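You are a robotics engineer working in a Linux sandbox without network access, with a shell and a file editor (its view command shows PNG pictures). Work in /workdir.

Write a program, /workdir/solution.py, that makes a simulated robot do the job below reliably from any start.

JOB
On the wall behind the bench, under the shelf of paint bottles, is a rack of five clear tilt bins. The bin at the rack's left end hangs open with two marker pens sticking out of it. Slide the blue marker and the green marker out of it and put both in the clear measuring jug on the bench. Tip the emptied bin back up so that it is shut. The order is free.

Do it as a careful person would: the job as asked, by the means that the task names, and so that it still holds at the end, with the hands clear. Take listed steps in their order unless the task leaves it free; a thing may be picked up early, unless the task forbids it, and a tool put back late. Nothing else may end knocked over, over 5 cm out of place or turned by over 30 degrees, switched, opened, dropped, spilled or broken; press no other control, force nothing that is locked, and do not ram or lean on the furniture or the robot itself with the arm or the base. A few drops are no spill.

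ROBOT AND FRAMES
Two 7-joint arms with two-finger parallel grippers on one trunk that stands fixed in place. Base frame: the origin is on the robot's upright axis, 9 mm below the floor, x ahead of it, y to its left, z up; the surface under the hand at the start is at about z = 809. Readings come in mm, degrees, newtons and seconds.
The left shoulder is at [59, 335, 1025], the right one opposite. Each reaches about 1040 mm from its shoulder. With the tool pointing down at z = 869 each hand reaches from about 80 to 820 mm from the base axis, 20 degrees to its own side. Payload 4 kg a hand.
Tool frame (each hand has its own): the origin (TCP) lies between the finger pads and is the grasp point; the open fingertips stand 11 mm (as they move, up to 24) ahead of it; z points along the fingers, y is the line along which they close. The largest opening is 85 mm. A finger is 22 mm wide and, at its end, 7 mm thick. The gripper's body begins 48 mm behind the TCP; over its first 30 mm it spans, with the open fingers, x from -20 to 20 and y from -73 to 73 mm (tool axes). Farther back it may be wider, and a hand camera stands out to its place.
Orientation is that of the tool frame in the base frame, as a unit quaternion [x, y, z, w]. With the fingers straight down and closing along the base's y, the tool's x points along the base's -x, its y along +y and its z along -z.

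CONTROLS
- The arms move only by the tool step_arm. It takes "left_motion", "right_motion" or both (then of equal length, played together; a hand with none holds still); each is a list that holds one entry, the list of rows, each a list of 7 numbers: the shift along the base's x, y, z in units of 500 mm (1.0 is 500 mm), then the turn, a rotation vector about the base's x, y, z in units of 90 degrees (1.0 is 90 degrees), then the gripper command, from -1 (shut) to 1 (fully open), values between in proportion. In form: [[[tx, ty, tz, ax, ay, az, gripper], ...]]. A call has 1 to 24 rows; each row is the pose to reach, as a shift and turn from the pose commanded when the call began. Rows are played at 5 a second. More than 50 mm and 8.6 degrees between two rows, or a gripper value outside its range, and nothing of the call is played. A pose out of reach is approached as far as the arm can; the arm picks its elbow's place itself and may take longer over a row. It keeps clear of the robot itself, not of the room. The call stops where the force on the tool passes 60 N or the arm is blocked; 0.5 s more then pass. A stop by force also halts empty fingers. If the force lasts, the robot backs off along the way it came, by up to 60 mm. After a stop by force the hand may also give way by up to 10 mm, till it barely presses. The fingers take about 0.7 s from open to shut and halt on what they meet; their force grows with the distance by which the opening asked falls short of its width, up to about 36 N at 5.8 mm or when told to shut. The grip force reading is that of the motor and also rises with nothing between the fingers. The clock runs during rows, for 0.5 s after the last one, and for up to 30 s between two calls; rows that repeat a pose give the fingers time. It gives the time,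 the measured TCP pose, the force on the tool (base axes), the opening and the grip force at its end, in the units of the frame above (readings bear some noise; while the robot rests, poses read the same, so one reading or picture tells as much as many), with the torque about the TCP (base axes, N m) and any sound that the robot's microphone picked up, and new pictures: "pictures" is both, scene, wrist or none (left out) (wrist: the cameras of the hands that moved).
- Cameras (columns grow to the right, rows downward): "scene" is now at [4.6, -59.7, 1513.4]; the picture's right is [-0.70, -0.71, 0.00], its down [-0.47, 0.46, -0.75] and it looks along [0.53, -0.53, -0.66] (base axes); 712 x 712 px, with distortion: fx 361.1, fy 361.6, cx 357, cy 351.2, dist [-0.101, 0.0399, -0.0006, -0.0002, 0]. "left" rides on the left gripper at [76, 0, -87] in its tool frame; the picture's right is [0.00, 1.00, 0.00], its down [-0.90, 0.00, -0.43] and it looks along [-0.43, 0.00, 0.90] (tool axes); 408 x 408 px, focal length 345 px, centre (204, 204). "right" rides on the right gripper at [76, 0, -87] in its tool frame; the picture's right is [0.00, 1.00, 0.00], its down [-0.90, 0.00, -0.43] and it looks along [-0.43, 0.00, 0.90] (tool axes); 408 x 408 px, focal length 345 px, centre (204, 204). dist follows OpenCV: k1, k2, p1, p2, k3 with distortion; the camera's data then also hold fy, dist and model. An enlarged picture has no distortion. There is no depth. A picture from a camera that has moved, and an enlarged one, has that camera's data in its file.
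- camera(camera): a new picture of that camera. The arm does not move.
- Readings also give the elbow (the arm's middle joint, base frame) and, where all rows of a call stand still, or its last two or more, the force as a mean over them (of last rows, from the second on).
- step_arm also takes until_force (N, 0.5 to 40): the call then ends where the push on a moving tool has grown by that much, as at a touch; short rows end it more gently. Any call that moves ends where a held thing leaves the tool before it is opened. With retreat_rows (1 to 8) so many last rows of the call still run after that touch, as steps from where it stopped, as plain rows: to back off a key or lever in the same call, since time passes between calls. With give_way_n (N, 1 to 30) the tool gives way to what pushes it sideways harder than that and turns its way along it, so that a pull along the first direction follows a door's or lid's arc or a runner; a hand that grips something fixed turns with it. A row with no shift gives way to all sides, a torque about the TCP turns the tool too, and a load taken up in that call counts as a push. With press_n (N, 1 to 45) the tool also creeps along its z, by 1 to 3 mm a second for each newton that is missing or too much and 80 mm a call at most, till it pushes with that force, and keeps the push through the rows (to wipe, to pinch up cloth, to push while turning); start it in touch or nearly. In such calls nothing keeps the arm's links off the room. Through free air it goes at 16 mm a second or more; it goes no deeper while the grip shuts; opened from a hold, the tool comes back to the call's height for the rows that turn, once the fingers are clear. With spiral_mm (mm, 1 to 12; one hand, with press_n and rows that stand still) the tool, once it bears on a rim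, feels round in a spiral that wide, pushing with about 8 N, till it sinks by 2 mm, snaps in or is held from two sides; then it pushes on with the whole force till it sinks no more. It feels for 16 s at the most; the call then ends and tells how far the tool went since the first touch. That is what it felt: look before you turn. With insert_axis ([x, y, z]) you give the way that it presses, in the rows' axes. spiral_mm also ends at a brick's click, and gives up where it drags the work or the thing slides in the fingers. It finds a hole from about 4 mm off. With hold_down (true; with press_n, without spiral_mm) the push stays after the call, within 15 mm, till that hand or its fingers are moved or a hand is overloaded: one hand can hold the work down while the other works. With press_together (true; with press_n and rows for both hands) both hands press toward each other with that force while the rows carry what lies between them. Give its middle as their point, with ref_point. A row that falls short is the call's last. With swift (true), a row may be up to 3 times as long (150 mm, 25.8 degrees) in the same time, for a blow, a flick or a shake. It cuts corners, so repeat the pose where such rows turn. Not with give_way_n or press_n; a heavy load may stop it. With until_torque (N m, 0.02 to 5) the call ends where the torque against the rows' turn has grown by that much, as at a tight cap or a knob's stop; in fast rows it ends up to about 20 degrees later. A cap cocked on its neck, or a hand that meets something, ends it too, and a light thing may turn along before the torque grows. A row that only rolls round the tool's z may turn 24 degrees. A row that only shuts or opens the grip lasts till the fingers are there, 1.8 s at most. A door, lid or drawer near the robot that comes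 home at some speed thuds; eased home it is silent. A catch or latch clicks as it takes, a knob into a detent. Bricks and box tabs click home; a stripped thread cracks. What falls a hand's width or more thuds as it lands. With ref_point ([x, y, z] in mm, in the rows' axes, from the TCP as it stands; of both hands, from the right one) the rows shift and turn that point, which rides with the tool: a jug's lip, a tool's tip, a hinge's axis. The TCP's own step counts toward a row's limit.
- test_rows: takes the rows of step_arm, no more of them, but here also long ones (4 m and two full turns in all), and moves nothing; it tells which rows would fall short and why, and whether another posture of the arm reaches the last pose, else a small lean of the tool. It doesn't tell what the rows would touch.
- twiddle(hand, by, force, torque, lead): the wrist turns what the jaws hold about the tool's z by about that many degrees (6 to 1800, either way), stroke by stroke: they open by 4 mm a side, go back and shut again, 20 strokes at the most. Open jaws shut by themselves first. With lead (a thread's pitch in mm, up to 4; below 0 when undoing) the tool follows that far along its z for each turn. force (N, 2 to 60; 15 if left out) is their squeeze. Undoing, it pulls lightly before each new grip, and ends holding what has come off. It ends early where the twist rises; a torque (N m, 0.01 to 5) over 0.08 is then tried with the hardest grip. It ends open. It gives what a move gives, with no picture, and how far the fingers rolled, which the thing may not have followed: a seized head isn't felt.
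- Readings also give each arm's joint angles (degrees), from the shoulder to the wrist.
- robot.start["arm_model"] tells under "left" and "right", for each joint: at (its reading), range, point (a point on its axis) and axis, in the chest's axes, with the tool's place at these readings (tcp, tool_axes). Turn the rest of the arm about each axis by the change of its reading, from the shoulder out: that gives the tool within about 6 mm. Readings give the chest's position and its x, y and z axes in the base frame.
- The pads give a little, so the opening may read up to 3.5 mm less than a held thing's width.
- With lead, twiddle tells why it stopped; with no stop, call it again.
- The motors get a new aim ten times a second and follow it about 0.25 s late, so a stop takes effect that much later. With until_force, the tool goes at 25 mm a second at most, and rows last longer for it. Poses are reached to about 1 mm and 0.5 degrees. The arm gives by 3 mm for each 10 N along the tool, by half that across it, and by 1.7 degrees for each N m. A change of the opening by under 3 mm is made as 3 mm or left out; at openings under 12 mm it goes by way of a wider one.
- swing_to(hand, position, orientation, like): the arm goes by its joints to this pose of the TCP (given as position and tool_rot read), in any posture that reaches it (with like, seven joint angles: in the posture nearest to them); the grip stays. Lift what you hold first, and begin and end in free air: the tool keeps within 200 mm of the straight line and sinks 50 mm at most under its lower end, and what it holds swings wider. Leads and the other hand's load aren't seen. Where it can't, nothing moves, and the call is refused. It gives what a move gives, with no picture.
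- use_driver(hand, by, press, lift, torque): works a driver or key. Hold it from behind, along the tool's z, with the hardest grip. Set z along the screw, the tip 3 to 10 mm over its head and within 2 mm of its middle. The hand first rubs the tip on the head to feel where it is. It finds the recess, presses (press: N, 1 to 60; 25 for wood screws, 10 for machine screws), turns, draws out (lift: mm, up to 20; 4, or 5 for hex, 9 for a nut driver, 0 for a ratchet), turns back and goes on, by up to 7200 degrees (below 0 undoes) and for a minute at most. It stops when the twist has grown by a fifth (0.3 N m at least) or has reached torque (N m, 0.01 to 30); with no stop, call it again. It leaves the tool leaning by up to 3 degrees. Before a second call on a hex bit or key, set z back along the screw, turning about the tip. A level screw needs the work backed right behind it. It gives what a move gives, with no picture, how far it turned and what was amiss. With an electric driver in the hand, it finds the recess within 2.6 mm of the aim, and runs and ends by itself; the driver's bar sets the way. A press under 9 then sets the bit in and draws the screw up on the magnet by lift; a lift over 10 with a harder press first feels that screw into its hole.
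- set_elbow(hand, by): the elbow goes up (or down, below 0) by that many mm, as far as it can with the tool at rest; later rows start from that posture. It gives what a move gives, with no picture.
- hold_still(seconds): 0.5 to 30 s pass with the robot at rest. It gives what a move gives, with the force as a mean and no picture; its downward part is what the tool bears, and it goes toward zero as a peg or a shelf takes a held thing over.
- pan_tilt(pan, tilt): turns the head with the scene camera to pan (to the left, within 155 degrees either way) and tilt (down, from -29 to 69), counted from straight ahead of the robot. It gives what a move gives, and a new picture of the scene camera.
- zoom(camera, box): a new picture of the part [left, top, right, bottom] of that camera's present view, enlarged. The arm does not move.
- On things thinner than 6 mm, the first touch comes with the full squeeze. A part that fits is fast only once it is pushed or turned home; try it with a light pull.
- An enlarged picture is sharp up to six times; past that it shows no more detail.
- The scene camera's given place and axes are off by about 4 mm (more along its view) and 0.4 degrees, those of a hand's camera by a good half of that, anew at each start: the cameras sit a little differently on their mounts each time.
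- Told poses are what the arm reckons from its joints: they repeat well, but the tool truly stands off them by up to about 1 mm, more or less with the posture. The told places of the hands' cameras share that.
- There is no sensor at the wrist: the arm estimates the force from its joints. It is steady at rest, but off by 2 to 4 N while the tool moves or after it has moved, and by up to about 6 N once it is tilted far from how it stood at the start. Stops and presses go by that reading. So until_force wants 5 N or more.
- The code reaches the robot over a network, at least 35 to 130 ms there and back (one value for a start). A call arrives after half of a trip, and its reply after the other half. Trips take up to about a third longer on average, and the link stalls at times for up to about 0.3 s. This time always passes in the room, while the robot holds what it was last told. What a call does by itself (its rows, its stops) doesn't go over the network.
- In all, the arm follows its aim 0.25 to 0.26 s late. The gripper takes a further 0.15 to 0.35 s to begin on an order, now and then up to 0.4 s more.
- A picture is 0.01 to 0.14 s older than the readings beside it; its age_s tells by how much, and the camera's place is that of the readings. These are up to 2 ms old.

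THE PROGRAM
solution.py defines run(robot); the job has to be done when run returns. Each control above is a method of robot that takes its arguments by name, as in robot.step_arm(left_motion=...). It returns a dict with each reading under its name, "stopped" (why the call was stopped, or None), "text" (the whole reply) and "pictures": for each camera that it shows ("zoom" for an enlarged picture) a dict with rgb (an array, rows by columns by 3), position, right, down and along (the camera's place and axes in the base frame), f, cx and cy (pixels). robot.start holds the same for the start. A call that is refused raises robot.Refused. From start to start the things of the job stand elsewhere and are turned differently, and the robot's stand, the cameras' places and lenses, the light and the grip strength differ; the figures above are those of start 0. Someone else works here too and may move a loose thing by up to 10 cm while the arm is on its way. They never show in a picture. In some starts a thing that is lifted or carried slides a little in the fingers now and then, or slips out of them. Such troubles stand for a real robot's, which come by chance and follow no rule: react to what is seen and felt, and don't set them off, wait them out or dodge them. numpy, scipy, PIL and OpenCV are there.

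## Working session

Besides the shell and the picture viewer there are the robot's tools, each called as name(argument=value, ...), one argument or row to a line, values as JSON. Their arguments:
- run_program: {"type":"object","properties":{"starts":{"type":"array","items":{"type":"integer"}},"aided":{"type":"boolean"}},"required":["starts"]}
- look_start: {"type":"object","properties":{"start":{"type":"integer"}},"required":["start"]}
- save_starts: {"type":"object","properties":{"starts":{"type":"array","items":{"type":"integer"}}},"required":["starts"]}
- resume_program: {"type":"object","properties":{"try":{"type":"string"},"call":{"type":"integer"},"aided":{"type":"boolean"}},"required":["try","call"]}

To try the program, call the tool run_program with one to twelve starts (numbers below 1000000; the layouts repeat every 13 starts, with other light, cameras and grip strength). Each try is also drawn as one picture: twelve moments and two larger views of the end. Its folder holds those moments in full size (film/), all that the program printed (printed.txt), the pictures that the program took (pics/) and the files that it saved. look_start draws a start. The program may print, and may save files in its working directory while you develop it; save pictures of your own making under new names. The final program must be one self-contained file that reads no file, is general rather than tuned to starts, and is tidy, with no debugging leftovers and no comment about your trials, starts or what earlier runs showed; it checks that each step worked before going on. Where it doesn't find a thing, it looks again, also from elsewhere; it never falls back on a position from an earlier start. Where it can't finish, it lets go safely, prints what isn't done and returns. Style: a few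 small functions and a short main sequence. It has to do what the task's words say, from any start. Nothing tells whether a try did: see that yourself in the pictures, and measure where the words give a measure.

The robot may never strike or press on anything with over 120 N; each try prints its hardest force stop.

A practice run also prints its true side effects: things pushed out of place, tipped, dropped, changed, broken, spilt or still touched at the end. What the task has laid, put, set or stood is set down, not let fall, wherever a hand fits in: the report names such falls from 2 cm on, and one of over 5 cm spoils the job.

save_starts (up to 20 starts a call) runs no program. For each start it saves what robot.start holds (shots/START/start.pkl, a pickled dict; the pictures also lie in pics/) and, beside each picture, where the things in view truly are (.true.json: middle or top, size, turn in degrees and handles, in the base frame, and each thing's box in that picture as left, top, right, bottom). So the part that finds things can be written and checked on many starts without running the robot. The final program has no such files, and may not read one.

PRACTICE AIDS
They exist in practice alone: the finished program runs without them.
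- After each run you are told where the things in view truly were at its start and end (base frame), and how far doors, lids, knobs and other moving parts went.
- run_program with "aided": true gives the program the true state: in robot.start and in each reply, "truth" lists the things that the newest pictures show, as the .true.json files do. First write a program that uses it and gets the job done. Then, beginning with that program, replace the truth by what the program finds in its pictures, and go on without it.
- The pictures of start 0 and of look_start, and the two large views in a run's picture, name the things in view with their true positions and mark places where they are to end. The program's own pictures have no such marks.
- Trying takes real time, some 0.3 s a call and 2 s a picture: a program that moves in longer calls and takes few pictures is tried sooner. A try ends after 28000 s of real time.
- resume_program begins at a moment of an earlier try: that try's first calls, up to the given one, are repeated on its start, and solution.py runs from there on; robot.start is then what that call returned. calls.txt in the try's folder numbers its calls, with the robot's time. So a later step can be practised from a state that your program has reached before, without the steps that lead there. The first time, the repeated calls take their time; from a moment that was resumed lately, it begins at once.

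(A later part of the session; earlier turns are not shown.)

View /workdir/runs/027_start411/film.png

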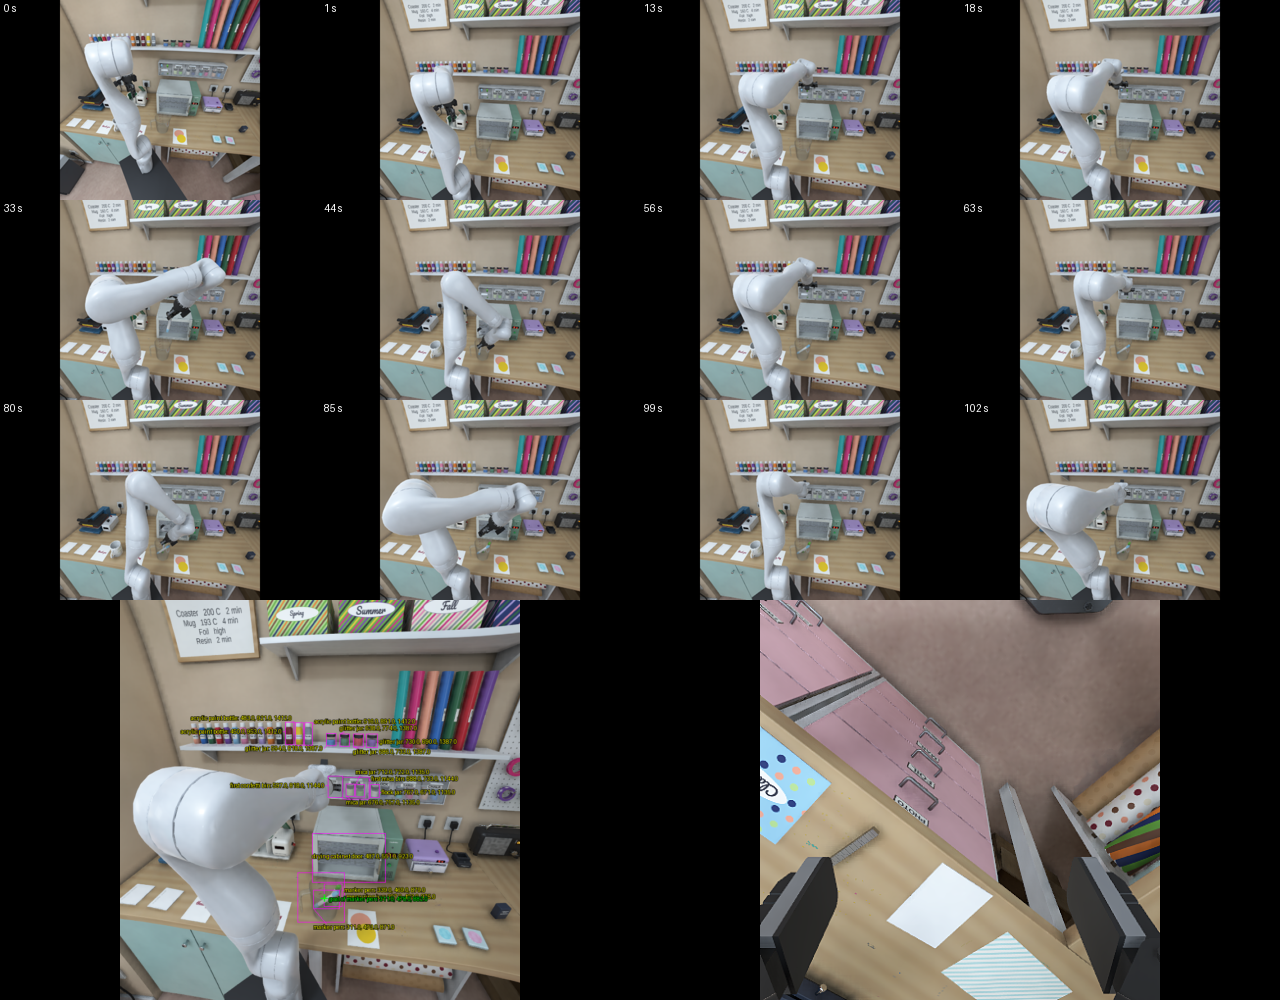

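View /workdir/runs/027_start402/film.png

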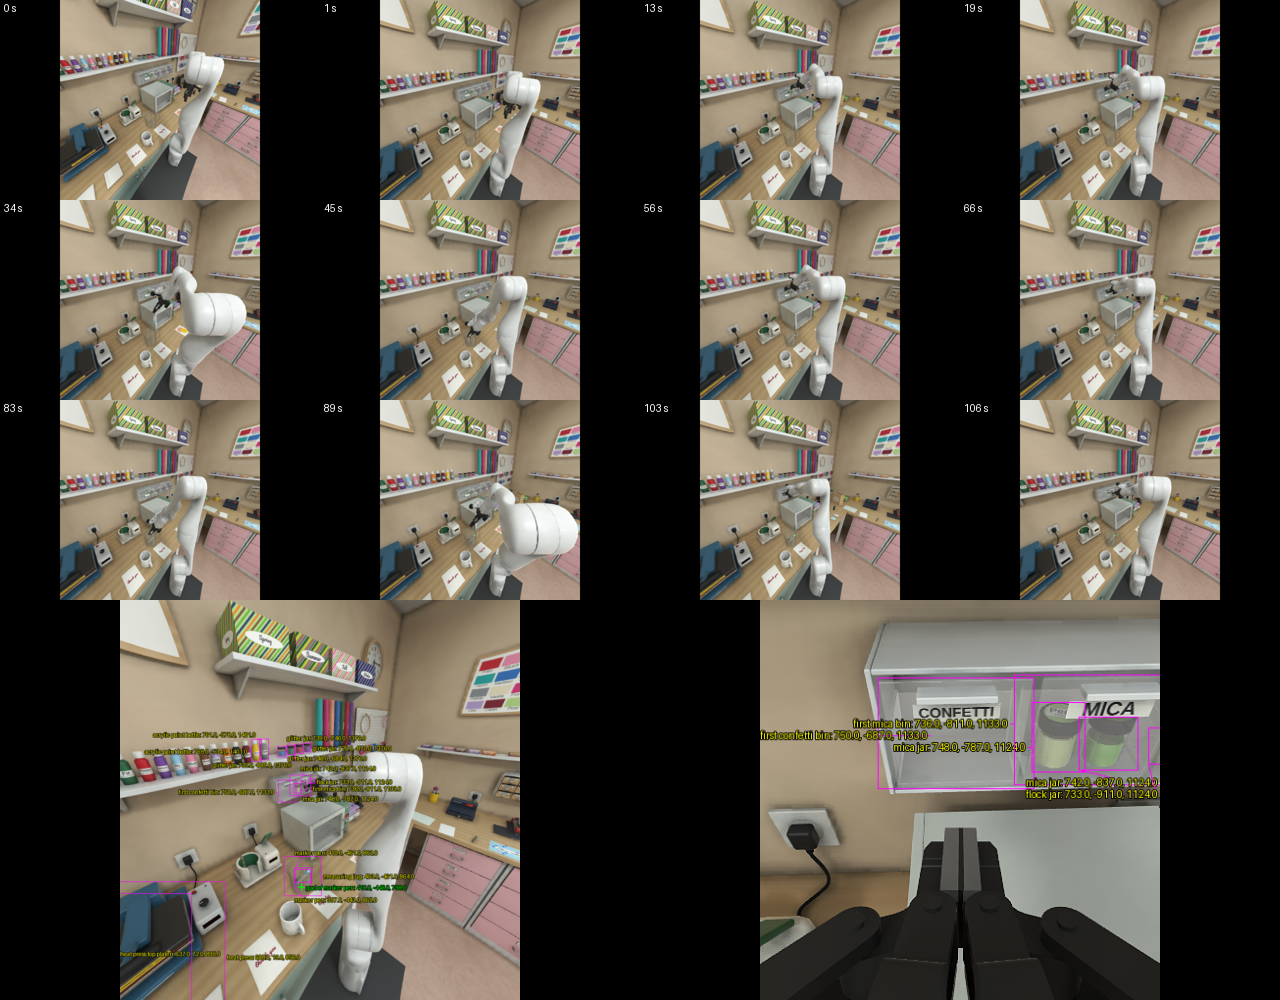

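```bash
cd /workdir && ls runs/027_start411/pics | tail -12 && python3 - <<'E'
import glob, os
from PIL import Image, ImageDraw
sheet=Image.new("RGB",(4*340,3*340))
for i,s in enumerate(range(400,412)):
    p=sorted(glob.glob(f"runs/027_start{s}/pics/*.png"))[-2]
    im=Image.open(p).convert("RGB").resize((340,340))
    ImageDraw.Draw(im).text((4,4),f"{s} {os.path.basename(p)}",fill="red")
    sheet.paste(im,(340*(i%4),340*(i//4)))
sheet.save("jugs027.png")
E
```

```text
057_left.json
057_left.png
062_left.json
062_left.png
067_left.json
067_left.png
069_left.json
069_left.png
071_left.json
071_left.png
081_left.json
081_left.png
```

View /workdir/jugs027.png

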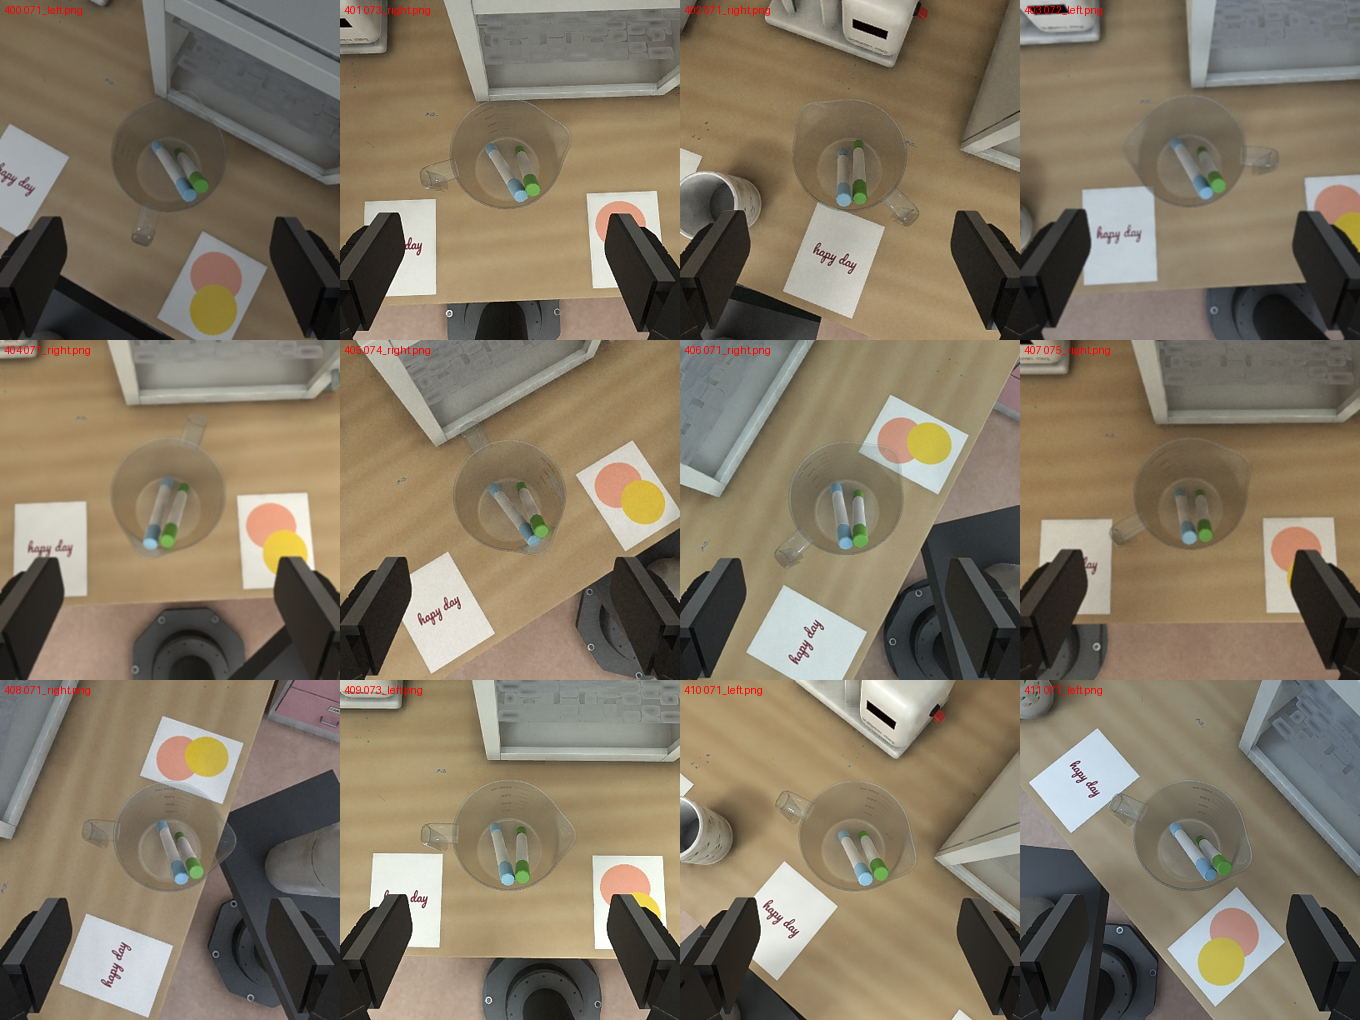

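```bash
cd /workdir; ls runs | cut -c1-3 | uniq -c | tr '\n' ';'; echo; grep -lE "Not done|Stopped|Traceback" runs/*/printed.txt | while read f; do echo "$f: $(grep -E 'Not done|Stopped|Traceback' $f | tr '\n' ' ' | cut -c1-200)"; done; ls runs | tr '\n' ' '
```

```text
      1 002;      1 003;      1 004;      4 005;     12 006;      2 008;     12 009;      1 013;      3 014;     12 015;      6 016;      8 017;      8 018;     12 019;     12 020;     12 021;      6 022;     12 023;      1 024;      1 025;     12 026;     12 027;
runs/008_start112/printed.txt: Not done: bin shut (the bin does not shut) 
runs/008_start21/printed.txt: Not done: bin shut (the bin does not shut) 
runs/009_start26/printed.txt: Not done: blue marker into the jug, green marker into the jug, bin shut (it found no way there; nothing moved) 
runs/009_start28/printed.txt: Not done: green marker into the jug, bin shut (the green marker is not in sight) 
runs/009_start31/printed.txt: Not done: blue marker into the jug, green marker into the jug, bin shut (the blue marker is not in sight) 
runs/016_start33/printed.txt: Not done: the blue marker is not in the jug. 
runs/016_start36/printed.txt: Not done: the blue marker is not in the jug. 
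runs/017_start41/printed.txt: Not done: the green marker is not in the jug. 
runs/017_start42/printed.txt: Stopped: the marker does not go down into the jug. Not done: the blue marker is not in the jug. Not done: the green marker is not in the jug. Not done: the bin is not shut. 
runs/017_start43/printed.txt: Not done: the green marker is not in the jug. 
runs/018_start26/printed.txt: Stopped: it found no way there; nothing moved. Not done: the blue marker is not in the jug. Not done: the green marker is not in the jug. Not done: the bin is not shut. 
runs/018_start28/printed.txt: Not done: the blue marker is not in the jug. 
runs/018_start35/printed.txt: Not done: the green marker is not in the jug. 
runs/018_start38/printed.txt: Stopped: the marker does not go down into the jug. Not done: the blue marker is not in the jug. Not done: the green marker is not in the jug. Not done: the bin is not shut. 
runs/019_start48/printed.txt: Not done: the bin is not shut. 
runs/022_start3031/printed.txt: Not done: the green marker is not in the jug. 
runs/022_start66/printed.txt: Not done: the green marker is not in the jug. 
002_start1 003_start4 004_start4 005_start0 005_start2 005_start5 005_start7 006_start1 006_start10 006_start11 006_start12 006_start13 006_start15 006_start17 006_start20 006_start3 006_start6 006_start8 006_start9 008_start112 008_start21 009_start115 009_start119 009_start22 009_start23 009_start24 009_start25 009_start26 009_start27 009_start28 009_start29 009_start30 009_start31 013_start6 014_start26 014_start28 014_start31 015_start32 015_start33 015_start34 015_start35 015_start36 015_start37 015_start38 015_start39 015_start40 015_start41 015_start42 015_start43 016_start28 016_start32 016_start33 016_start35 016_start36 016_start38 017_start34 017_start36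 017_start37 017_start39 017_start40 017_start41 017_start42 017_start43 018_start23 018_start26 018_start28 018_start32 018_start33 018_start35 018_start38 018_start42 019_start44 019_start45 019_start46 019_start47 019_start48 019_start49 019_start50 019_start51 019_start52 019_start53 019_start54 019_start55 020_start56 020_start57 020_start58 020_start59 020_start60 020_start61 020_start62 020_start63 020_start64 020_start65 020_start66 020_start67 021_start1001 021_start190121 021_start2016 021_start300136 021_start3031 021_start4046 021_start5061 021_start510151 021_start60076 021_start70091 021_start80106 021_start920166 022_start26 022_start3031 022_start38 022_start57 022_start60 022_start66 023_start300 023_start301 023_start302 023_start303 023_start304 023_start305 023_start306 023_start307 023_start308 023_start309 023_start310 023_start311 024_start302 025_start302 026_start101 026_start106 026_start2 026_start203 026_start206 026_start214 026_start232 026_start233 026_start257 026_start26 026_start302 026_start303 027_start400 027_start401 027_start402 027_start403 027_start404 027_start405 027_start406 027_start407 027_start408 027_start409 027_start410 027_start411 
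```

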